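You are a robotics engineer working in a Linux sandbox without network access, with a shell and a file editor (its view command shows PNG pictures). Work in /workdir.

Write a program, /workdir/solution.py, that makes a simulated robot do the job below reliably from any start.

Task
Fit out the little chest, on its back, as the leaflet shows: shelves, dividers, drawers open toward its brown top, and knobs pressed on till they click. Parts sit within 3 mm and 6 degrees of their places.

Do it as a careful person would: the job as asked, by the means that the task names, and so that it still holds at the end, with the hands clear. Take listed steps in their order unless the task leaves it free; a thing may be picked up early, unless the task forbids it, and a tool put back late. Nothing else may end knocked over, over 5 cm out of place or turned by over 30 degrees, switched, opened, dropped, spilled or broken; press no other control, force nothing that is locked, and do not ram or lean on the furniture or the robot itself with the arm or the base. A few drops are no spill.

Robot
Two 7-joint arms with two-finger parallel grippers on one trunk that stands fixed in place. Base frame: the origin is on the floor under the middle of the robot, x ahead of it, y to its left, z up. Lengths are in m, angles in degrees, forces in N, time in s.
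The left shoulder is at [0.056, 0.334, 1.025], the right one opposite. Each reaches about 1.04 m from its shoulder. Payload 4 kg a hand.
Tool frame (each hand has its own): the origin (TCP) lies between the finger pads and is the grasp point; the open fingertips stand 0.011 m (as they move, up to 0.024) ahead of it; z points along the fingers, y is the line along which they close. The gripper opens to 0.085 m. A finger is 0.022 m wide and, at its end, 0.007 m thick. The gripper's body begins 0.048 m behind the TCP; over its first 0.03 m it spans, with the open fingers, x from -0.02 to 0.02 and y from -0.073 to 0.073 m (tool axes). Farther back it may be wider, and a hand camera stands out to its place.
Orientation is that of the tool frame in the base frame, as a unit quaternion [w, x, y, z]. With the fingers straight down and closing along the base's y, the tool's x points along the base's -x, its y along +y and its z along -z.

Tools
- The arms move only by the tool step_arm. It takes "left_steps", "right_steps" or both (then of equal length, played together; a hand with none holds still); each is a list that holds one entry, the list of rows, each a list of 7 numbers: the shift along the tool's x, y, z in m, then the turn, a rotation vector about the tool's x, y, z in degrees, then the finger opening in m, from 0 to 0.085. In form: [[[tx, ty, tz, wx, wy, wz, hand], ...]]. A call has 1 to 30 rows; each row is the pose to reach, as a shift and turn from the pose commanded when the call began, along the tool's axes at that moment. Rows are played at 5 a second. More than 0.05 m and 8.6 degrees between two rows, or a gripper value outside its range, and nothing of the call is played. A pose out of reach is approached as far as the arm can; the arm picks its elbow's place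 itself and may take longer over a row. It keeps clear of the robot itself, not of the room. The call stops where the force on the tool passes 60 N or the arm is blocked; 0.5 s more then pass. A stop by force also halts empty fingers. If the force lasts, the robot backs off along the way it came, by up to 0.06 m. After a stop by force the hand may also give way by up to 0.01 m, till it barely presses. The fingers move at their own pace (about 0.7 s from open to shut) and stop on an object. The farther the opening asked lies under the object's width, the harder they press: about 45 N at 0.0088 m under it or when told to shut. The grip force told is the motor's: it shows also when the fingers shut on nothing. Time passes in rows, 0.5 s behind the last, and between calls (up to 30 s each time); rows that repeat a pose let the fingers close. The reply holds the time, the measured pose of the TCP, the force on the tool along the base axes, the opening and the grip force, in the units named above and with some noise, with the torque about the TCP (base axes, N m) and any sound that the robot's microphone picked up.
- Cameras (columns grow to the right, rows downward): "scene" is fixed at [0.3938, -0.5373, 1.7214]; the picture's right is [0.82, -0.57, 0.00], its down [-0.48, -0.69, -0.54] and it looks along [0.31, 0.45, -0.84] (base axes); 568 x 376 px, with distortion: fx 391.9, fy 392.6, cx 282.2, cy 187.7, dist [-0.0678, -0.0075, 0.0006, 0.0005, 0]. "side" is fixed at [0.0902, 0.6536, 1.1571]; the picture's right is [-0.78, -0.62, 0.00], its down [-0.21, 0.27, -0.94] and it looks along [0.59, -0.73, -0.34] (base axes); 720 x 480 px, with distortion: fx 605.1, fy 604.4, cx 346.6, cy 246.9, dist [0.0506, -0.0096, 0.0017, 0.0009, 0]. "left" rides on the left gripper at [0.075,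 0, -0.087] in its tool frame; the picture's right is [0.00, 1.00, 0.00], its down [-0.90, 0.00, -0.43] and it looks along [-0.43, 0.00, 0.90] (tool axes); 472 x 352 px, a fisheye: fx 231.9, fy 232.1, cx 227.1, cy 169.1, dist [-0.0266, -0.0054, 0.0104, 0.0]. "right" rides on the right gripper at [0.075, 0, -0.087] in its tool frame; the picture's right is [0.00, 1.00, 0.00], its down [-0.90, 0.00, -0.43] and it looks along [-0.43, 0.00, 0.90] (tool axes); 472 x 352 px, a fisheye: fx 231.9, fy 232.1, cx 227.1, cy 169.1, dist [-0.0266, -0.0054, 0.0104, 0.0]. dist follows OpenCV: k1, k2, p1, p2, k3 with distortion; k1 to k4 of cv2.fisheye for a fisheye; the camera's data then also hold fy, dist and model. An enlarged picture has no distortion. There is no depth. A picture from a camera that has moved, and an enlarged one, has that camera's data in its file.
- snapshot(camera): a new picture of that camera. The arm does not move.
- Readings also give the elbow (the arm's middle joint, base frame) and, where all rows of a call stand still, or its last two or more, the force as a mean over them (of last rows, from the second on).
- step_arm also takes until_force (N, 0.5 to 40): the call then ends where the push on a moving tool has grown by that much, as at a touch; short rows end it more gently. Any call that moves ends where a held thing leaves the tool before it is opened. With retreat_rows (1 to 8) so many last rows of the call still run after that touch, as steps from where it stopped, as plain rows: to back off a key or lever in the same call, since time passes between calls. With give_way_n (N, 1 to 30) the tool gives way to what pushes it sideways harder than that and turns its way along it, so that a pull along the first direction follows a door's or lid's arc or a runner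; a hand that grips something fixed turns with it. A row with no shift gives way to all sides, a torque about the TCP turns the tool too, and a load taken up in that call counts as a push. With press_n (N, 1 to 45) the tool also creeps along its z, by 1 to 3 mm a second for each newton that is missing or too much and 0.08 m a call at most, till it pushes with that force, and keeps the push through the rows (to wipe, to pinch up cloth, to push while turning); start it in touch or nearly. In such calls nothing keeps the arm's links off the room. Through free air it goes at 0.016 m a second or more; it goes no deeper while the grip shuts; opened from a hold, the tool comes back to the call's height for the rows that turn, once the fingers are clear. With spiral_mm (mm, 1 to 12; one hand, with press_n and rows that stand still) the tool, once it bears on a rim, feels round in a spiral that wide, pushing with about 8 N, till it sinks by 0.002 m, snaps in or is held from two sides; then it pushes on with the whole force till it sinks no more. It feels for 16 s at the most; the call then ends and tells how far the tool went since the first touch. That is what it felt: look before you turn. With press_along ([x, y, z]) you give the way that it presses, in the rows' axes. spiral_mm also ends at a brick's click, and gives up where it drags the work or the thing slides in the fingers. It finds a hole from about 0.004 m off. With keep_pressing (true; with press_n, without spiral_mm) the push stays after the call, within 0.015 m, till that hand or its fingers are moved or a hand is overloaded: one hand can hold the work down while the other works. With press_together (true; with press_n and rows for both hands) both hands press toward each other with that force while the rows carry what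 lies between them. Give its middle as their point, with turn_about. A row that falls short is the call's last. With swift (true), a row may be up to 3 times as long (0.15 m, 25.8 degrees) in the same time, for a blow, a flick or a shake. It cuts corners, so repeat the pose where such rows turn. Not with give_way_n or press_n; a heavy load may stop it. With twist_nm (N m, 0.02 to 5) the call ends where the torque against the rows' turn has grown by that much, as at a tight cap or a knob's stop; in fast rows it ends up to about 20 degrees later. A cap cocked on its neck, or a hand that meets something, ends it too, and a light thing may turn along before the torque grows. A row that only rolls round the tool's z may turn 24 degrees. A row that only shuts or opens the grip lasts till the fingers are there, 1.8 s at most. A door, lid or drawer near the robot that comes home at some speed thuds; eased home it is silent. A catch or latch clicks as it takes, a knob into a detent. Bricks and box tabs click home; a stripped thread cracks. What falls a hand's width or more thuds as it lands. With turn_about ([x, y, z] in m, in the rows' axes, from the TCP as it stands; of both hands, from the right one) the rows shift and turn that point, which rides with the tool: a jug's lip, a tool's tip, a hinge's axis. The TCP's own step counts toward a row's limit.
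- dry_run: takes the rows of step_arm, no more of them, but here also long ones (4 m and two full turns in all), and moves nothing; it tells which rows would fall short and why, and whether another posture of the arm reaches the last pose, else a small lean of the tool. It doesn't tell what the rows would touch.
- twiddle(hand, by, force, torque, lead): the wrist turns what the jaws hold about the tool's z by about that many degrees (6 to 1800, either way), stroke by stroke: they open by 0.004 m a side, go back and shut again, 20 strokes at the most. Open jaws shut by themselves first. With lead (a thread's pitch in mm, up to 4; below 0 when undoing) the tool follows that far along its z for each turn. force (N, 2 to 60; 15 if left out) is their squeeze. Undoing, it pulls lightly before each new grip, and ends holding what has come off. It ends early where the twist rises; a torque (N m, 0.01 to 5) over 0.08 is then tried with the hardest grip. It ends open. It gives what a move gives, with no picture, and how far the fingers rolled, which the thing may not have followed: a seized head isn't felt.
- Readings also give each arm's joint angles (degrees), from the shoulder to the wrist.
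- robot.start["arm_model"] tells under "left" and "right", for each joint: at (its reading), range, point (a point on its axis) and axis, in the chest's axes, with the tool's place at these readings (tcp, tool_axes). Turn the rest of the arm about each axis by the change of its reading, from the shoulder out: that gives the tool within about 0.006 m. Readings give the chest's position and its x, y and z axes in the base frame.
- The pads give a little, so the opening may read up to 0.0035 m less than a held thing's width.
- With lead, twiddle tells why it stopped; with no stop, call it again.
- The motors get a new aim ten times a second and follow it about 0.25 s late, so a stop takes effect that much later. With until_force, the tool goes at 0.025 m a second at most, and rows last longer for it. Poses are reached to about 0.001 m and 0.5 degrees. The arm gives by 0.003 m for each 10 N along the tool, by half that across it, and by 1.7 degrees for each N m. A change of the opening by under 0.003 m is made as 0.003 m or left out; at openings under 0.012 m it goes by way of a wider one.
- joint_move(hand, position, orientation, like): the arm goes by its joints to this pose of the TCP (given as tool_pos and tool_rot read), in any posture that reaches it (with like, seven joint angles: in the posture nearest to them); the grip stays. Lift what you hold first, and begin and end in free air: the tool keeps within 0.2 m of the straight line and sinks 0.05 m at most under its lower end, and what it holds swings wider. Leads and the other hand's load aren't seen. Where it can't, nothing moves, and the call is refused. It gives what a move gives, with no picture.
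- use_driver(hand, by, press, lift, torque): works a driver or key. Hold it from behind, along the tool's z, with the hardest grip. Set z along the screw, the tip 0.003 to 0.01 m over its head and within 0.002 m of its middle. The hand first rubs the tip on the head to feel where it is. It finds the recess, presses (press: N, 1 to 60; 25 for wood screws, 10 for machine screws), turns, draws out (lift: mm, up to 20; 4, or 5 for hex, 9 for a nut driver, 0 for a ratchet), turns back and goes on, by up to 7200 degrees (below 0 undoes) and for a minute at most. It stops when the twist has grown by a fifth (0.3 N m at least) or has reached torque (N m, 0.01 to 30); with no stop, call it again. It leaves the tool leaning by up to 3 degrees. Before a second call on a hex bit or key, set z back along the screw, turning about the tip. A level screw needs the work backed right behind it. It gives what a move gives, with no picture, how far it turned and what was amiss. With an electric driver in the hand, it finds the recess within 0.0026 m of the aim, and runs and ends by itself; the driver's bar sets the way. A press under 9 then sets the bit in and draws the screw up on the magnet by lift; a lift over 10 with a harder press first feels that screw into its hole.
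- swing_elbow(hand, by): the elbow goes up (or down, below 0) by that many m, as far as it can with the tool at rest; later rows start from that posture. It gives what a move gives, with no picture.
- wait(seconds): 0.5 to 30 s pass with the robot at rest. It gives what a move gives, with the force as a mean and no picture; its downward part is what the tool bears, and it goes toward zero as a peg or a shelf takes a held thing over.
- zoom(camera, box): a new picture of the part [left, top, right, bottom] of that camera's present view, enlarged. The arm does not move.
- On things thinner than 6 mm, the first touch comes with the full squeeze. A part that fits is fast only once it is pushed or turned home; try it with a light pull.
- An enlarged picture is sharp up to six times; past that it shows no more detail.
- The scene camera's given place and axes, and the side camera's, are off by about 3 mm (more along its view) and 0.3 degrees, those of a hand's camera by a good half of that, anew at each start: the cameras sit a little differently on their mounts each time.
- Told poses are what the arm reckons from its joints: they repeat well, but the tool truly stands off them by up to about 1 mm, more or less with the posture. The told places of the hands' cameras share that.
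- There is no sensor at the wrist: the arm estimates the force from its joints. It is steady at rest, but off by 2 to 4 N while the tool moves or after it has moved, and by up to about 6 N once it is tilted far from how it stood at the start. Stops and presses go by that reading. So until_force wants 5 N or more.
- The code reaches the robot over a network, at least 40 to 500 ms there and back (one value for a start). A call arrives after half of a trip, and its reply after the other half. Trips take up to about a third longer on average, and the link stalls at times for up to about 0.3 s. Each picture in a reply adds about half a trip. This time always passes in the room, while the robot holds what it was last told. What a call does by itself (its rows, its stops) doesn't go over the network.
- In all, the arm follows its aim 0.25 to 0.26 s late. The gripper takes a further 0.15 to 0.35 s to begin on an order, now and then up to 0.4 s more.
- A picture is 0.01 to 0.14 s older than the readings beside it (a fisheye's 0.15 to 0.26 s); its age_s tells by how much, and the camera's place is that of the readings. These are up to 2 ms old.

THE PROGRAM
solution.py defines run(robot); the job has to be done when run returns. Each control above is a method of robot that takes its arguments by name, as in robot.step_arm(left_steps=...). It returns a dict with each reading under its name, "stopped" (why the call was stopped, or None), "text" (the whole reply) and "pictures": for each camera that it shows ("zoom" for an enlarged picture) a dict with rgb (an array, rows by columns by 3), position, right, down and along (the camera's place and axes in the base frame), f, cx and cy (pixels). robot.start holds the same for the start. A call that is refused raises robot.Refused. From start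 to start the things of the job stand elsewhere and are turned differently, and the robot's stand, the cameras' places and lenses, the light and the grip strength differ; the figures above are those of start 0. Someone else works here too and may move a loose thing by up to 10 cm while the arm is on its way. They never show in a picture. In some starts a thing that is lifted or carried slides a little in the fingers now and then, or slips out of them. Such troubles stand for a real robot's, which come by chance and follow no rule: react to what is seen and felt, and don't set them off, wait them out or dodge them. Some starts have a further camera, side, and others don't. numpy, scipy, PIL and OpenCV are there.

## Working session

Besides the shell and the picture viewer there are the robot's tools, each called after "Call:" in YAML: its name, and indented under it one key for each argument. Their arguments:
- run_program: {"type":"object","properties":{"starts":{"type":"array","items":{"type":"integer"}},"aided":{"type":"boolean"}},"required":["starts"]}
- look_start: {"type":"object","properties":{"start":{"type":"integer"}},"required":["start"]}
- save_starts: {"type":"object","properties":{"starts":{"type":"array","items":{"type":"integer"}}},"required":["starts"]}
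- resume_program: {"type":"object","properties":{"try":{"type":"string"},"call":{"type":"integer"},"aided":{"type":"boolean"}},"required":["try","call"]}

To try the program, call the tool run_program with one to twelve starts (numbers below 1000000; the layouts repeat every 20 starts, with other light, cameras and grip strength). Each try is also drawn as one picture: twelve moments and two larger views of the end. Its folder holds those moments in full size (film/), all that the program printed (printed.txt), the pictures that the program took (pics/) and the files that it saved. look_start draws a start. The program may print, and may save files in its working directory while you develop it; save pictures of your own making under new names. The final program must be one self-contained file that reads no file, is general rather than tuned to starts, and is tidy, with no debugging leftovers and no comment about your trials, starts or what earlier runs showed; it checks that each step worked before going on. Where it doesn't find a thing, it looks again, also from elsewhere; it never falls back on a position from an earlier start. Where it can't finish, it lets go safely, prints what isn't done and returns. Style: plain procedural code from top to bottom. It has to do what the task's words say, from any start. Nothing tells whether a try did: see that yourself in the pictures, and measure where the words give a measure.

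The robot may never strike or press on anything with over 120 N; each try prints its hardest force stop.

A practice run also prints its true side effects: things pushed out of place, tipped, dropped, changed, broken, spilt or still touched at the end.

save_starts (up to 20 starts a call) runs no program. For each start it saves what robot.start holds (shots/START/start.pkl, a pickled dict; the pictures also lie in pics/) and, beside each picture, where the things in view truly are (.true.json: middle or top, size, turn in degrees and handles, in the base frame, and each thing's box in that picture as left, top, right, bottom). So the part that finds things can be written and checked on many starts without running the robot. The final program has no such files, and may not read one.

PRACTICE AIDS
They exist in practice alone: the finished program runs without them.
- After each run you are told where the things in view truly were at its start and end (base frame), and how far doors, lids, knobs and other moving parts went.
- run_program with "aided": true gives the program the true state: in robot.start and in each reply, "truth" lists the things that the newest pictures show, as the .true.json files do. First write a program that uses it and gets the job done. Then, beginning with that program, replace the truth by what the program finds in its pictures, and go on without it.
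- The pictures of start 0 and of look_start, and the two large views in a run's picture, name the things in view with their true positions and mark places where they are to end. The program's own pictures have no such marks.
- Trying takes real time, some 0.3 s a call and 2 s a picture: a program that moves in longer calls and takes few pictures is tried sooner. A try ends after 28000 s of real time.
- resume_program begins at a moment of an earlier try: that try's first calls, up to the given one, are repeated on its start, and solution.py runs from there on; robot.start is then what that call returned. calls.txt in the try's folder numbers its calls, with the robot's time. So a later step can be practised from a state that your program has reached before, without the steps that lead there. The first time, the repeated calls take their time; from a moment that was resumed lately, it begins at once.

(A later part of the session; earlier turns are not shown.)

```bash
cd /workdir && cat src/e_work.py
```

```text
# ---------------------------------------------------------------- handling parts

PECK = 0.003


def rise(hand, by):
    """Lift the load straight up, or draw the fingers out from round a part."""
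    start, heights = S.aim[hand], np.r_[np.arange(0.004, by, 0.008), by, by]
    play(hand, list(within_reach(hand, raised(start, heights) if S.load[hand] else withdrawn(start, heights[:, None]))))


def let_go(hand):
    """Open the fingers a little and lift them clear."""
    load, S.load[hand] = S.load[hand], None
    load.part.pose = squared(load.part, tool(hand) @ load.hold)
    load.part.spot, load.part.adrift = load.part.pose[:3, 3], False
    grip(hand, min(load.width + SLACK, FULL_OPEN))
    rise(hand, 0.035)


def lost(hand):
    """Whether the hand is without a load; one that has slipped out is to be looked for under the hand."""
    load = S.load[hand]
    if load and not holding(hand):
        S.load[hand], load.part.pose, load.part.spot = None, None, (tool(hand) @ load.hold)[:3, 3]
        load.part.spot[2] = S.chest[2, 3] - 0.03
        log("LOST", load.part.name, np.round(load.part.spot, 3))  #DBG
        rise(hand, 0.04)
    return S.load[hand] is None


def close_on(hand, part, goal, hold, width):
    """Reach to a pose and shut the fingers on the part; False, with the fingers open, if they don't get it."""
    move(hand, goal, step=0.005, rest=1, until_force=10)
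    miss = difference(goal, tool(hand))[:3]
    if np.linalg.norm(miss) < 0.003:
        if max(width - 0.006, 0.002) < grip(hand, 0) < width + 0.004:
            S.load[hand] = SimpleNamespace(part=part, hold=shifted(hold, -miss * (1, 0, 1)), width=width)
            return True
        grip(hand, open_for(width))
    return False


def take(part, job):
    """Pick a part up; False if it isn't where it was or the fingers don't get it."""
    hand, part.pose = job.hand, job.source
    if not travel(hand, withdrawn(part.pose @ job.gripping, 0.03), open_for(job.width)):
        return False
    view = picture(hand, corners(part, part.pose, 0.015))
    flat = None if part.adrift else rested(part, part.pose)
    spread = leeway(part, part.pose, flat is not None) * (0.25 if part.adrift else 1)
    pose, backing = fit(part.looks, part.pose, [view], spread, around(part), flat, (0.003, 0.002, 0.001, 0.0006))
    if backing < 0.55:
        pose, backing = polish(part.looks, pose, [view], spread, around(part), part.pose if flat is None else flat)
    log("take", part.name, "backing %.2f" % backing, "moved", dstr(part.pose, pose), "flat", flat is not None)  #DBG
    if backing < 0.5:
        return False
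    part.pose, goal = pose, pose @ job.gripping
    move(hand, withdrawn(goal, 0.018))
    if not close_on(hand, part, goal, inverse(job.carrying), job.width):
        rise(hand, 0.03)
        return False
    unrack(part)
    rise(hand, 0.016)
    return not lost(hand)


def check_hold(hand, views):
    """Find from the pictures how the load sits in the fingers, also where it has slid or swung; False if it doesn't show."""
    load, T = S.load[hand], views[0].fix @ tool(hand)
    looks, expected, blockers = load.part.looks, T @ load.hold, in_sight_line(hand)
    closing = np.abs(load.hold[1, :3])
    spread = np.r_[0.0015 - 0.0012 * closing, 0.15 + closing]
    pose, backing = fit(looks, expected, views, spread, blockers)
    if backing < 0.68:
        step = min(np.degrees(0.004 / np.linalg.norm(load.part.half)), 10)
        slides = grid(np.arange(-0.009, 0.0091, 0.0015), [0], np.arange(-0.006, 0.0151, 0.0015))
        pinch = frame((fingertip(load.width) - 0.007) * Z)
        poses = (T @ pinch @ frame(slides[:, None], about(Y, np.arange(-90, 90.1, step))) @ inverse(pinch) @ load.hold).reshape(-1, 4, 4)
        spread = np.r_[0.002 - 0.0016 * closing, 0.5 + step * closing]
        starts = [expected] + sift(looks, poses, views, 0.002, None, 40 if load.part.kind == "knob" else 10, 0.002)
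        slid = max((fit(looks, start, views, spread, blockers) for start in starts), key=lambda found: found[1])
        slid = polish(looks, slid[0], views, spread, blockers)
        if slid[1] > backing + 0.07:
            pose, backing = slid
    log("   hold", load.part.name, "backing %.2f" % backing, dstr(expected, pose))  #DBG
    if backing > 0.5:
        load.hold = inverse(T) @ pose
    return backing > 0.5


def set_down(hand, place):
    """Stand the load on the mat."""
    load = S.load[hand]
    if travel(hand, raised(place @ inverse(load.hold), 0.035)):
        check_hold(hand, [picture(hand, corners(load.part, tool(hand) @ load.hold, 0.02))])
        goal = place @ inverse(load.hold)
        if np.isinf(taking_cost(hand, load.part, place[None], inverse(load.hold)[None], np.array([load.width]))[0, 0]):
            goal = raised(S.aim[hand], -0.05)
        move(hand, raised(goal, max(S.aim[hand][2, 3] - goal[2, 3], 0.03)))
        for force in (8, 14):
            if lost(hand) or sink(hand, raised(goal, -0.002), force, 0.004) < 0.006:
                break
    if not lost(hand):
        let_go(hand)


def put_aside(hand):
    """Stand a load that wouldn't go in on the mat, upright if it can be, else as it hangs."""
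    load = S.load[hand]
    places = resting_places(load.part)
    cost = taking_cost(hand, load.part, places, inverse(load.hold)[None], np.array([load.width]))[:, 0] + 10 * (1 - places[:, 2, 2])
    if np.isinf(cost).all():
        places = frame(places[:, :3, 3], (tool(hand) @ load.hold)[:3, :3])
        places = raised(places, ground(places[:, :3, 3]) - corners(load.part, places)[..., 2].min(1))
        cost = np.minimum(strain(hand, places @ inverse(load.hold)), 100) + apart(places, tool(hand))[0]
    set_down(hand, places[cost.argmin()])


def hand_over(hand, passing):
    """Give the load to the other hand; False if it stays where it was or is lost."""
    load, taker = S.load[hand], other(hand)
    back = frame(-0.08 * Z)
    if not travel(hand, passing.pose @ inverse(load.hold)) or not cross(taker, passing.pose @ passing.grasp @ back, open_for(passing.width)):
        return False
    for distance in (0.06, 0.025):
        if lost(hand) or not check_hold(hand, [picture(taker, corners(load.part, tool(hand) @ load.hold, 0.012))]):
            break
        goal = tool(hand) @ load.hold @ passing.grasp
        move(taker, goal @ frame(-distance * Z), rest=1)
    else:
        if close_on(taker, load.part, goal, inverse(passing.grasp), passing.width):
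            S.load[hand] = None
    empty = hand if S.load[taker] else taker
    grip(empty, open_for(load.width if S.load[taker] else passing.width))
    move(empty, S.aim[empty] @ back, step=0.015)
    stand_by(empty, watch_pose(empty))
    return empty == hand


# ---------------------------------------------------------------- fitting parts in

def in_sight_line(hand, but=None):
    """What may hide things while the hand works at the chest."""
    return chest_boxes(S.chest) + loose_boxes(but) + hand_at(tool(hand), S.reading[hand + "_grip_width"])


def both_views(hand, points):
    """Pictures of the points from the working hand and, with the whole chest, from the other."""
    stand_by(other(hand), watch_pose(other(hand)))
    load = S.load[hand]
    blockers = in_sight_line(hand) + (part_boxes(load.part, tool(hand) @ load.hold) if load else [])
    rim = carry(S.chest, grid((-OUTER[0], OUTER[0]), (-OUTER[1], OUTER[1]), [0]))
    return [aligned(picture(hand, points), blockers), aligned(picture(other(hand), np.r_[points, rim]), blockers)]


def host(seat):
    """The drawer whose peg a knob's seat is on."""
    return min((part for part in S.parts if part.kind == "drawer" and part.placed), key=lambda part: apart(part.pose, seat.pose)[0])


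def sight(hand, seat, goal):
    """Look at the load and its seat. Returns the tool's pose that would seat it and the load's pose, or None twice."""
    load = S.load[hand]
    part = load.part
    opening = corners(part, raised(goal, entry_height(part)), 0.0)[::2]
    views = both_views(hand, np.r_[corners(part, tool(hand) @ load.hold, 0.008), ball(opening.mean(0), 0.06), opening])
    if lost(hand) or not check_hold(hand, views):
        return None, None
    pose = views[0].fix @ tool(hand) @ load.hold
    if part.kind == "knob":
        drawer = host(seat)
        drawer.pose, _ = fit(drawer.looks, drawer.pose, views, (0.001, 0.001, 0.001, 0.5, 0.5, 0.5),
                             in_sight_line(hand, drawer) + part_boxes(part, pose))
        seat.pose = drawer.pose @ frame(KNOB_SEAT * Z)
        log("   host", drawer.name, "backing %.2f" % _, np.round((seat.pose[:3, 3] - goal[:3, 3]) * 1000, 1))  #DBG
        goal = frame(seat.pose[:3, 3], goal[:3, :3])
    return inverse(views[0].fix) @ goal @ inverse(load.hold), pose


def line_up(hand, seat, goal):
    """Hold the load over its seat and look, till it hangs as it should. Returns the tool's pose that would seat it, or None."""
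    load = S.load[hand]
    seated = goal @ inverse(load.hold)
    for _ in range(3):
        planned = seated
        if not travel(hand, raised(planned, entry_height(load.part) + HOVER)):
            break
        seated, _ = sight(hand, seat, goal)
        if seated is None or apart(seated, planned)[1] < 4:
            return seated
        way = SimpleNamespace(carrying=inverse(load.hold)[None], width=np.array([load.width]), makeshift=False)
        if np.isinf(fitting_cost(hand, load.part, goal[None], way)[0, 0]):
            break
    return None


def feel_in(hand, seated, height, slack):
    """Tap round the estimate till the load sinks into an opening that lies so high over its seat and leaves that slack
    along the load's x and y. Returns the tool's pose that seats it from there, or None."""
    load = S.load[hand]
    place, lever = seated @ load.hold, np.radians(load.part.half[1::-1]) * (load.part.kind != "knob")
    errors = np.random.default_rng(2).normal(size=(700, 3)) * (0.0008, 0.0008, 0.25)

    def chance(tries):
        off = np.abs(tries[:, None] - errors)
        return (0.5 + 0.5 * np.tanh((slack - off[..., :2] - off[..., 2:] * lever) / 0.0003)).prod(-1)

    belief, offset, chances = np.ones(len(errors)), np.zeros(3), chance(errors)
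    for _ in range(10):
        aim = place @ frame((*offset[:2], 0), about(Z, offset[2])) @ inverse(load.hold)
        above = raised(aim, height + 0.003)
        back = raised(S.aim[hand], max(above[2, 3] - S.aim[hand][2, 3], 0))
        rows = straight(S.aim[hand], back) + straight(back, above, 0.007) + list(raised(aim, height + np.array([0.003, 0, -PECK, -PECK])))
        if not play(hand, rows, touching=True) or lost(hand):
            return None
        reached = difference(place, tool(hand) @ load.hold)
        log("   peck", np.round(offset * (1000, 1000, 1), 2), "reached", np.round(reached * ((1000,) * 3 + (1,) * 3) - (0, 0, 1000 * (height - PECK), 0, 0, 0), 2))  #DBG
        if reached[2] < height - 0.55 * PECK:
            return aim
        belief *= 1 - 0.85 * chance(reached[None, [0, 1, 5]])[0]
        offset = errors[(chances @ belief).argmax()]
    return None


def sink(hand, goal, force=12, step=0.005):
    """Lower the tool to the goal or till it bears; tells how far above the goal it is."""
    move(hand, goal, step=step, rest=1, touching=True, until_force=force)
    return tool(hand)[2, 3] - goal[2, 3]


def press_till_click(hand, seated):
    """Push down ever harder till the knob clicks; False if it doesn't."""
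    for force in (16, 26, 36):
        sink(hand, raised(seated, -0.0005 * force), force, 0.0015)
        if S.clicked:
            break
    return S.clicked


def entered(part, pose, seat):
    """Whether a part at that pose is in a seat or has begun to enter it."""
    off = difference(seat.pose, alike_poses(part, pose)[:, None] @ frame(R=about(Z, (0, 180)))).reshape(-1, 6)
    straight_in = (np.hypot(off[:, 0], off[:, 1]) < 0.0045) & (np.linalg.norm(off[:, 3:], axis=1) < 12)
    return (straight_in & (off[:, 2] < entry_height(part) - 0.002)).any()


def slide_in(hand, seat, goal, seated):
    """Bring the load from above its seat down to where the fingers can let it go; False if it doesn't get there."""
    load = S.load[hand]
    part, entry = load.part, entry_height(load.part)
    slack = {"shelf": (0.0015, 0.0004), "divider": (0.0007, 1), "knob": (0.0011, 0.0011)}.get(part.name, (0.0008, 0.0008))
    seated = feel_in(hand, seated, entry, slack)
    if part.kind == "knob":
        if S.clicked or seated is not None and press_till_click(hand, seated):
            return True
        _, pose = sight(hand, seat, goal)
        return pose is not None and entered(part, pose, seat)
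    if seated is None or sink(hand, raised(seated, entry - 0.012)) > 0.003 or lost(hand):
        return False
    centred, pose = sight(hand, seat, goal)
    log("   inside", pose is not None and dstr(goal, pose))  #DBG
    if pose is None or corners(part, inverse(goal) @ pose)[::2, 2].max() + part.half[2] > entry - 0.005:
        return False
    if part.name == "divider":
        if sink(hand, raised(seated, SLOT + 0.003)) > 0.002 or lost(hand):
            return False
        seated = feel_in(hand, seated, SLOT, (1, 0.0004))
        if seated is None:
            return False
    if part.kind == "drawer":
        seated = shifted(centred, 0.0006 * S.chest[:3, 1])
    spare = min(spare_height(part, seated[None], np.array([load.width]))[0], 0.03)
    return sink(hand, raised(seated, spare or -0.001)) < (0.004 if part.name == "divider" else 0.02)


def best_fit(part, poses, views, blockers):
    """The best of the fits that start from the poses, or None if the part shows at none."""
    fits = [fit(part.looks, pose, views, (0.001, 0.001, 0.002, 0.5, 0.5, 0.5), blockers) for pose in poses]
    pose, backing = max(fits, key=lambda found: found[1])
    log("   best", part.name, np.round([b for _, b in fits], 2))  #DBG
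    return pose if backing > 0.45 else None


def leanings(pose):
    """The poses that a divider can take in its shallow slot."""
    return turned(pose, np.multiply.outer(np.arange(-8, 9, 2), pose[:3, 0]), pose[:3, 3] - (DIVIDER[2] - SLOT) / 2 * Z)


def reach_in(part, poses, by):
    """Take shut fingers to just above the handiest of the poses, from which they are to push the part by a vector."""
    room = np.minimum(*(clearance(T, np.zeros(len(T)), obstacles(part)) for T in (poses, shifted(poses, by))))
    cost = np.array([strain(hand, raised(poses, 0.02)) + 300 * (0.008 - room) + apart(poses, S.aim[hand])[0] for hand in HANDS])
    h, k = np.unravel_index(cost.argmin(), cost.shape)
    return (HANDS[h], poses[k]) if travel(HANDS[h], raised(poses[k], 0.02), 0) else (None, None)


def push_home(part, seat):
    """Press a part down onto its seat with shut fingers, and tell which hand did it."""
    spot = carry(part.pose, np.array([(0.016 * (part.kind == "drawer"), 0, part.half[2])]))[0]
    angles = grid(np.arange(0, 360, 15), TILTS[:-1])
    R = about(Z, angles[:, 0]) @ DOWN @ about(Y, angles[:, 1])
    lowest = R[:, :, 2] * fingertip(0) - R[:, :, 0] * 0.011 * np.sign(np.round(R[:, 2, :1], 3))
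    by = (seat.pose[2, 3] - part.pose[2, 3]) * Z
    hand, pose = reach_in(part, frame(spot - lowest, R), by)
    if hand:
        move(hand, raised(pose, 0.006))
        if part.kind == "knob":
            press_till_click(hand, shifted(pose, by))
        else:
            sink(hand, shifted(pose, by - 0.006 * Z), 15, 0.003)
        rise(hand, 0.04)
        grip(hand, 0.04, False)
    return hand


def straighten(seat):
    """See that the dividers beside a drawer's seat stand upright, and push back those that lean over it."""
    middle = seat.pose[:3, 3] - DRAWER_SEAT * Z
    for place in S.seats:
        offset = difference(frame(middle, S.chest[:3, :3]), place.pose)
        if place.name != "divider" or abs(offset[0]) > 0.01 or abs(offset[1]) > 0.05:
            continue
        divider, push = place.part, np.sign(offset[1]) * S.chest[:3, 1]
        for _ in range(3):
            view = look(side_hands(middle), middle, 0.09, 0.22)
            blockers = chest_boxes(S.chest) + loose_boxes(divider)
            pose = view and best_fit(divider, leanings(place.pose), [aligned(view, blockers)], blockers)
            lean = 0.007 if pose is None else dot(place.pose[:3, 3] - pose[:3, 3], push) - divider.half[2] * dot(pose[:3, 2], push)
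            log("lean", "%.1f" % (1000 * lean), "found", float(pose is not None))  #DBG
            if lean < 0.001:
                break
            R = about(push, np.array(TILTS[1:-2]))[:, None] @ S.chest[:3, :3] @ about(Z, np.array([-90, 90])) @ DOWN
            tip = place.pose[:3, 3] + (divider.half[2] - 0.008) * Z - 0.026 * push
            hand, start = reach_in(divider, frame(tip - R[..., 2] * fingertip(0), R).reshape(-1, 4, 4), 0.013 * push)
            if hand:
                if sink(hand, start, 8) < 0.003:
                    move(hand, shifted(start, 0.013 * push), step=0.002, rest=1, touching=True, until_force=8)
                    move(hand, shifted(start, 0.007 * push), step=0.003)
                rise(hand, 0.04)


def see_home(hand, seat, part):
    """Check that a part sits in its seat, and press it down if it stands proud; False if it isn't there or won't go down."""
    goal = frame(seat.pose[:3, 3], level(part.pose)[:3, :3])
    for pushes in range(3):
        views = both_views(hand, np.r_[corners(part, part.pose, 0.008), ball(goal[:3, 3] + part.half[2] * Z, 0.07)])
        poses = raised(goal, np.arange(0, max(part.pose[2, 3] - goal[2, 3], 0) + 0.005, 0.004))
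        pose = best_fit(part, np.r_[poses, leanings(goal)] if part.name == "divider" else poses, views, in_sight_line(hand, part))
        part.pose, part.adrift = goal if pose is None and part.kind == "knob" and S.clicked else pose, True
        if part.pose is None:
            break
        log("   seated?", part.name, dstr(goal, part.pose))  #DBG
        if part.pose[2, 3] - goal[2, 3] < 0.002 and (part.kind != "knob" or S.clicked or pushes):
            seat.part, part.placed, S.clicked = part, True, False
            return True
        hand = pushes < 2 and push_home(part, seat) or hand
    return False


def fit_in(hand, seat, goal):
    """Put the load into its seat and see that it sits there; False if it doesn't."""
    part, S.clicked = S.load[hand].part, False
    for _ in range(2):
        seated = line_up(hand, seat, goal)
        done = seated is not None and slide_in(hand, seat, goal, seated)
        if lost(hand):
            break
        if done:
            let_go(hand)
            return see_home(hand, seat, part)
        rise(hand, max(goal[2, 3] + entry_height(part) + HOVER - (tool(hand) @ S.load[hand].hold)[2, 3], 0.005))
        if lost(hand) or seated is None:
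            break
    return False


# ---------------------------------------------------------------- the job

def next_part(name):
    """A loose part of that name, a fallen one first, after more looks round the bench if none is known; None if none shows."""
    loose = [part for part in S.parts if part.name == name and not part.placed]
    for round_ in range(5):
        known = [part for part in loose if part.spot is not None]
        if known:
            return min(known, key=lambda part: part.tries + part.spot[0] + part.spot[1] - 3 * (part.pose is None or part.adrift))
        if round_ % 2 and hunt(loose[0], S.chest[:3, 3] - 0.03 * Z, 0.13):
            continue
        S.rounds += 2
        take_stock([view for hand in HANDS for k in (0, 1) if (view := look_over(hand, S.rounds + k))], [name])
    return None


def carry_out(part, job):
    """Take a part and bring it where the job says; True if it is then in its seat."""
    hand = job.hand
    if not take(part, job):
        return False
    if job.seat is None:
        set_down(hand, job.target)
        return False
    if job.passing and hand_over(hand, job.passing):
        hand = other(hand)
    if not lost(hand) and (hand != job.hand or not job.passing) and fit_in(hand, job.seat, job.target):
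        return True
    if not lost(hand):
        put_aside(hand)
    return False


def fill_one(name):
    """Fit one more part of that name into a free seat; False if that fails time and again."""
    seats = [seat for seat in S.seats if seat.name == name and seat.part is None]
    for _ in range(12):
        part = next_part(name)
        if part is None:
            return False
        part.tries += 1
        if not locate(part):
            continue
        seat = next((seat for seat in seats if entered(part, part.pose, seat)), None)
        if seat and see_home(side_hands(part.spot)[0], seat, part):
            return True
        job = part.pose is not None and plan(part, seats)
        log_job(part, job)  #DBG
        if job and job.seat and part.kind == "drawer":
            straighten(job.seat)
        if job and carry_out(part, job):
            return True
    return False


def fit_out():
    """Find the chest and the parts, and go through the leaflet's steps for as long as they succeed."""
    views = find_chest()
    if views is None:
        return
    log("chest", pstr(S.chest), "arm", np.round(S.arm_error["left"] * 1000, 2), [dstr(np.eye(4), S.mount_error[h]) for h in HANDS])  #DBG
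    S.seats = leaflet()
    S.parts = [new_part(seat.name) for seat in S.seats]
    take_stock(views, dict.fromkeys(part.name for part in S.parts))
    for part in S.parts: log("stock", part.name, pstr(part.pose))  #DBG
    for name in [seat.name for seat in S.seats]:
        if not fill_one(name):
            break
        log("DONE", name)  #DBG


def run(robot):
    wake(robot)
    S.chest_looks, S.seats = chest_shape(), []
    try:
        fit_out()
    except robot.Refused as refusal:
        print("A call was refused:", refusal)
    for hand in HANDS:
        if not lost(hand):
            put_aside(hand)
    for hand in HANDS:
        stand_by(hand, rest_pose(hand))
    missing = [seat.name for seat in S.seats if seat.part is None] if S.seats else ["everything, as the chest wasn't found"]
    print("Not done: " + ", ".join(missing) if missing else "The chest is fitted out.")
```

```bash
cd /workdir && cat hunttest.py && cat dev.py && cat lg.py && ls runs
```

```text
from dev import *
import os,re
m=lib()
def hunts(run):
    L=open(f'runs/{run}/log.txt').read().split('\n'); last=None
    for l in L:
        x=re.search(r'\. view (\d+)',l)
        if x: last=int(x.group(1))
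        x=re.search(r'\] hunt ([\d.]+) (\[.*?\]) \w+ (?:v\d+ )?(\w+)',l)
        if x: yield last-2,float(x.group(1)),np.array(eval(x.group(2))),x.group(3)
def case(run,V,first,reach,spot,name,verbose=False):
    S=m.S; m.LOG[:]=[sys.stdout if verbose else open(os.devnull,'w')]
    at_view(m,V[first]); 
    C=[p for p in S.parts if p.name==name and not p.placed]
    part=min(C,key=lambda p: 0 if p.pose is None else np.linalg.norm(p.pose[:3,3]-spot)); m.unrack(part); part.pose=None
    views=[m.aligned(v,m.loose_boxes()) for v in V[first:first+3]]
    m.CAND.clear(); t=time.process_time()
    pose=m.pick_out(part,views,spot,reach+np.linalg.norm(part.half))
    best=sorted(m.CAND,key=lambda c:-c[2])
    other=[c for c in best if pose is None or m.apart(c[1],pose)[0]>.008]
    own=[c for c in best if pose is not None and np.allclose(c[1],pose)]
    print(run[-5:],first,name,reach,m.pstr(pose),own and '%.2f/%.2f'%own[0][2:],'next',other and '%.2f/%.2f'%other[0][2:],'n_near',len(best)-len(other),'%.0fs'%(time.process_time()-t),flush=True)
    show_pose=pose if pose is not None else best[0][1] if best else None
    ims=[]
    for v in views:
        im=draw(m,v,[(part.looks,show_pose)] if show_pose is not None else [],1.3,m.around(part)); cv2.putText(im,f'{run[-3:]} {v.n} {name} {"" if pose is not None else "NONE"}',(5,20),0,.6,(0,0,255),2); ims.append(im)
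        v.maps={}; v.known_edges*=0; v.known_faces=v.known_faces*0
    return ims
if __name__=='__main__':
    ims=[]
    for a in sys.argv[1:]:
        run,*sel=a.split(':'); V=restore(m,run); H=list(hunts(run))
        if sel: H=[h for h in H if h[0] in map(int,sel[0].split(','))]
        for h in H: ims+=case(run,V,*h,verbose=bool(os.environ.get('VB')))[int(os.environ.get('A',0)):int(os.environ.get('B',3))]
    mont(ims,'v/a.png',3)
import sys, glob, pickle, json, time
import numpy as np, cv2
from types import SimpleNamespace
from truth import truth
from room import cen
from mont import mont
def lib(files=None):
    files=files or sorted(f for f in glob.glob('/workdir/src/[a-y]_*.py'))
    g={}
    import types
    m=types.ModuleType('sol')
    for f in files: exec(compile(open(f).read(),f,'exec'),m.__dict__)
    exec(compile(open('/workdir/src/z_debug.py').read(),'z_debug','exec'),m.__dict__)
    return m
def load_run(m,run):
    d=pickle.load(open(f'/workdir/runs/{run}/views.pkl','rb'))
    files=sorted(glob.glob(f'/workdir/runs/{run}/pics/*zoom.png'),key=lambda f:int(f.split('/')[-1].split('_')[0]))
    V=[]
    for v,f in zip(d['views'],files):
        v=SimpleNamespace(**v); v.rgb=cv2.imread(f)[:,:,::-1].copy(); v.maps={}; v.fix=np.eye(4); v.file=f; v.known_edges,v.known_faces=np.zeros((2,*v.rgb.shape[:2]),np.float32); V.append(v)
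    S=m.S; S.mount=d['mount']; S.shoulder=d['shoulder']
    S.mount_error={h:np.eye(4) for h in m.HANDS}; S.arm_error={h:np.zeros(3) for h in m.HANDS}
    S.gain={h:np.ones(3) for h in m.HANDS}
    S.load={h:None for h in m.HANDS}; S.parts=[]; S.racks={}; S.rounds=0; S.clicked=False; S.chest=S.bench=None
    return V,d
def draw(m,v,items,scale=2,blockers=[]):
    im=cv2.resize(v.rgb[:,:,::-1],None,fx=scale,fy=scale,interpolation=cv2.INTER_CUBIC)
    for looks,pose in items:
        f=m.edges_seen(looks,pose,v,0.0006,blockers)
        for p,o,w,px in zip(f.pixels,f.offset,f.weight,f.pixel):
            good=w*np.exp(-(o/np.hypot(.0005,px))**2)>0.4
            c=((p+.5)*scale-.5)*16
            cv2.circle(im,(int(c[0]),int(c[1])),14,(255,255,0) if good else (0,0,255),-1,cv2.LINE_AA,4)
    return im
def calib(m,V,s,idx=(2,4,6,8)):
    S=m.S; S.chest_looks=m.chest_shape(); S.chest=m.frame(cen(s)+[0,0,.8305])
    sup=m.calibrate([V[i] for i in idx]); S.bench=m.level(S.chest); return sup
def restore(m,run):
    V,d=load_run(m,run); S=m.S
    S.mount_error,S.arm_error,S.chest,S.bench=d['mount_error'],d['arm_error'],d['chest'],d['bench']
    S.chest_looks=m.chest_shape(); S.seats=m.leaflet(); S.parts=[m.new_part(x.name) for x in S.seats]
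    m.LOG.append(sys.stdout)
    for i in (3,7): m.balance(V[i])
    return V
def at_view(m,v):
    S=m.S; S.racks={}
    for name,c,yaw in (('shelf',(.110,.245,0),90),('divider',(.010,.19,0),0)):
        B=[p for p in S.parts if p.name==name]
        for b in B: b.slot=v.racks[name] if isinstance(v.racks,dict) and name in v.racks else m.frame(S.chest[:3,3]+c,m.about(m.Z,yaw))
        S.racks[name]=m.new_rack(B)
    for p,(n,pose,placed,handled) in zip(S.parts,v.parts):
        p.pose,p.placed=pose,placed
        if p.kind=='board': p.racked=not handled; p.looks=m.board_shape(p.half,not handled)
    for s in S.seats:
        s.part=next((p for p in S.parts if p.placed and p.name==s.name and m.apart(p.pose,s.pose)[0]<.01),None)
    S.load={h:l and SimpleNamespace(part=S.parts[l[0]],hold=l[1],width=l[2]) for h,l in v.load.items()}
    S.reading={'time':0}
    for h in m.HANDS:
        q=m.Rotation.from_matrix(v.tools[h][:3,:3]).as_quat()
        S.reading.update({h+'_tool_pos':v.tools[h][:3,3]-S.arm_error[h],h+'_tool_rot':[q[3],*q[:3]],h+'_grip_width':v.widths[h]})
    S.aim={h:v.tools[h] for h in m.HANDS}
def show(run,idx,cols=3,scale=1.3,out='v/a.png'):
    files=sorted(glob.glob(f'/workdir/runs/{run}/pics/*zoom.png'),key=lambda f:int(f.split('/')[-1].split('_')[0]))
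    ims=[]
    for i in idx:
        im=cv2.resize(cv2.imread(files[i]),None,fx=scale,fy=scale,interpolation=cv2.INTER_CUBIC); cv2.putText(im,str(i),(5,20),0,.7,(0,0,255),2); ims.append(im)
    mont(ims,out,cols)
if __name__=='__main__':
    show(sys.argv[1],list(map(int,sys.argv[2:])))
import sys,re
# short digest of a run's log
for run in sys.argv[1:]:
    L=open(f'/workdir/runs/{run}/log.txt').read().split('\n'); out=[]; pecks=0; cur=''
    for l in L:
        m=re.match(r'\[ *(\d+) +([\d.]+) c *([\d.]+)\] (.*)',l)
        if not m: continue
        n,t,c,s=m.groups(); w=s.split()
        if w[0]=='.':
            e=re.search(r"\[(['\"].*['\"])\]$",s)
            if e and 'swing' not in s:
                x=e.group(1)
                if x=="'heard: snap'": cur+=' snap'
                elif 'left the' in x: cur+=' <slip>'
                elif 'heard' in x or 'reach' in x or 'block' in x or 'until_force' not in s: cur+=f' <{n}:{x[:70]}>'
                else: cur+=' s'
            continue
        if w[0]=='stock':
            if w[2]=='None': cur+=f' no-{w[1]}'
        elif w[0]=='inspect': cur+=' i' if w[2]!='None' else f' i-None@{n}'
        elif w[0]=='JOB': cur+=f' {w[1][:3]}@{n}:'+(w[2][0]+w[5]+'t'+w[7]+{'STAGE':'>>','PASS':'><'}.get(w[8],'') if len(w)>4 else w[2])
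        elif w[0]=='take':
            if float(w[3])<.6: cur+=f' take{w[3]}'
        elif w[0]=='hold':
            v=[abs(float(x)) for x in re.findall(r'-?\d+\.\d+',s)]
            if v[0]<.6 or max(v[1:4])>2.6 or max(v[4:])>1.5: cur+=f' hold@{n}'+s[s.index('backing')+7:]
        elif w[0]=='chest':
            if len(w)>3 and w[2]=='backing' and .01<float(w[3])<.5: cur+=f' chest{w[1][0]}{w[3]}'
        elif w[0]=='host':
            if float(w[3])<.6: cur+=f' host{w[3]}'
        elif w[0]=='peck': cur+='.' if cur.endswith('.') else ' .'
        elif w[0]=='inside': cur+=' in'
        elif w[0]=='seated?':
            v=[float(x) for x in re.findall(r'-?\d+\.\d*',s)]
            if abs(v[2])>1.3 or max(map(abs,v[3:]))>2: cur+=f' seat@{n}'+s[s.index('('):]
        elif w[0]=='best':
            v=[float(x) for x in re.findall(r'\d+\.\d*',s)]
            if max(v)<.6: cur+=f' best@{n}:{max(v)}'
        elif w[0]=='hunt': cur+=f' H{w[1].rstrip("0")}@{n}'+('-' if 'None' in w else 'A' if 'True' in w else '')
        elif w[0]=='LOST': cur+=f' LOST@{n}'
        elif w[0]=='DONE': out.append(cur); cur=''
        elif w[0]=='lean':
            if abs(float(w[1]))>.8 or float(w[3])<.55: cur+=f' lean{w[1]}/{w[3]}'
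        else: cur+=f' {s[:70]}@{n}'
    out.append(cur)
    plain=re.compile(r'^ i \w+@\d+:[lr]w\d+t\d+,\d+( lean[\d./]+)* \.( in( \.)?| snap)( s)*$')
    print('==',run,'done',len(out)-1,'t',t,'cpu',c)
    for o in out:
        if o and not plain.match(o): print('  ',o[:int(__import__('os').environ.get('W',420))])
002_start0
003_start6
004_start6
005_start6
006_start11
006_start12
006_start16
006_start17
007_start0
007_start13
007_start16
007_start6
008_start21
008_start22
008_start23
008_start24
008_start25
008_start26
008_start27
008_start28
008_start29
008_start32
008_start33
008_start36
009_start24
009_start25
010_start23
011_start40
011_start41
011_start42
011_start43
011_start44
011_start47
011_start50
011_start51
011_start52
011_start54
011_start55
011_start57
```

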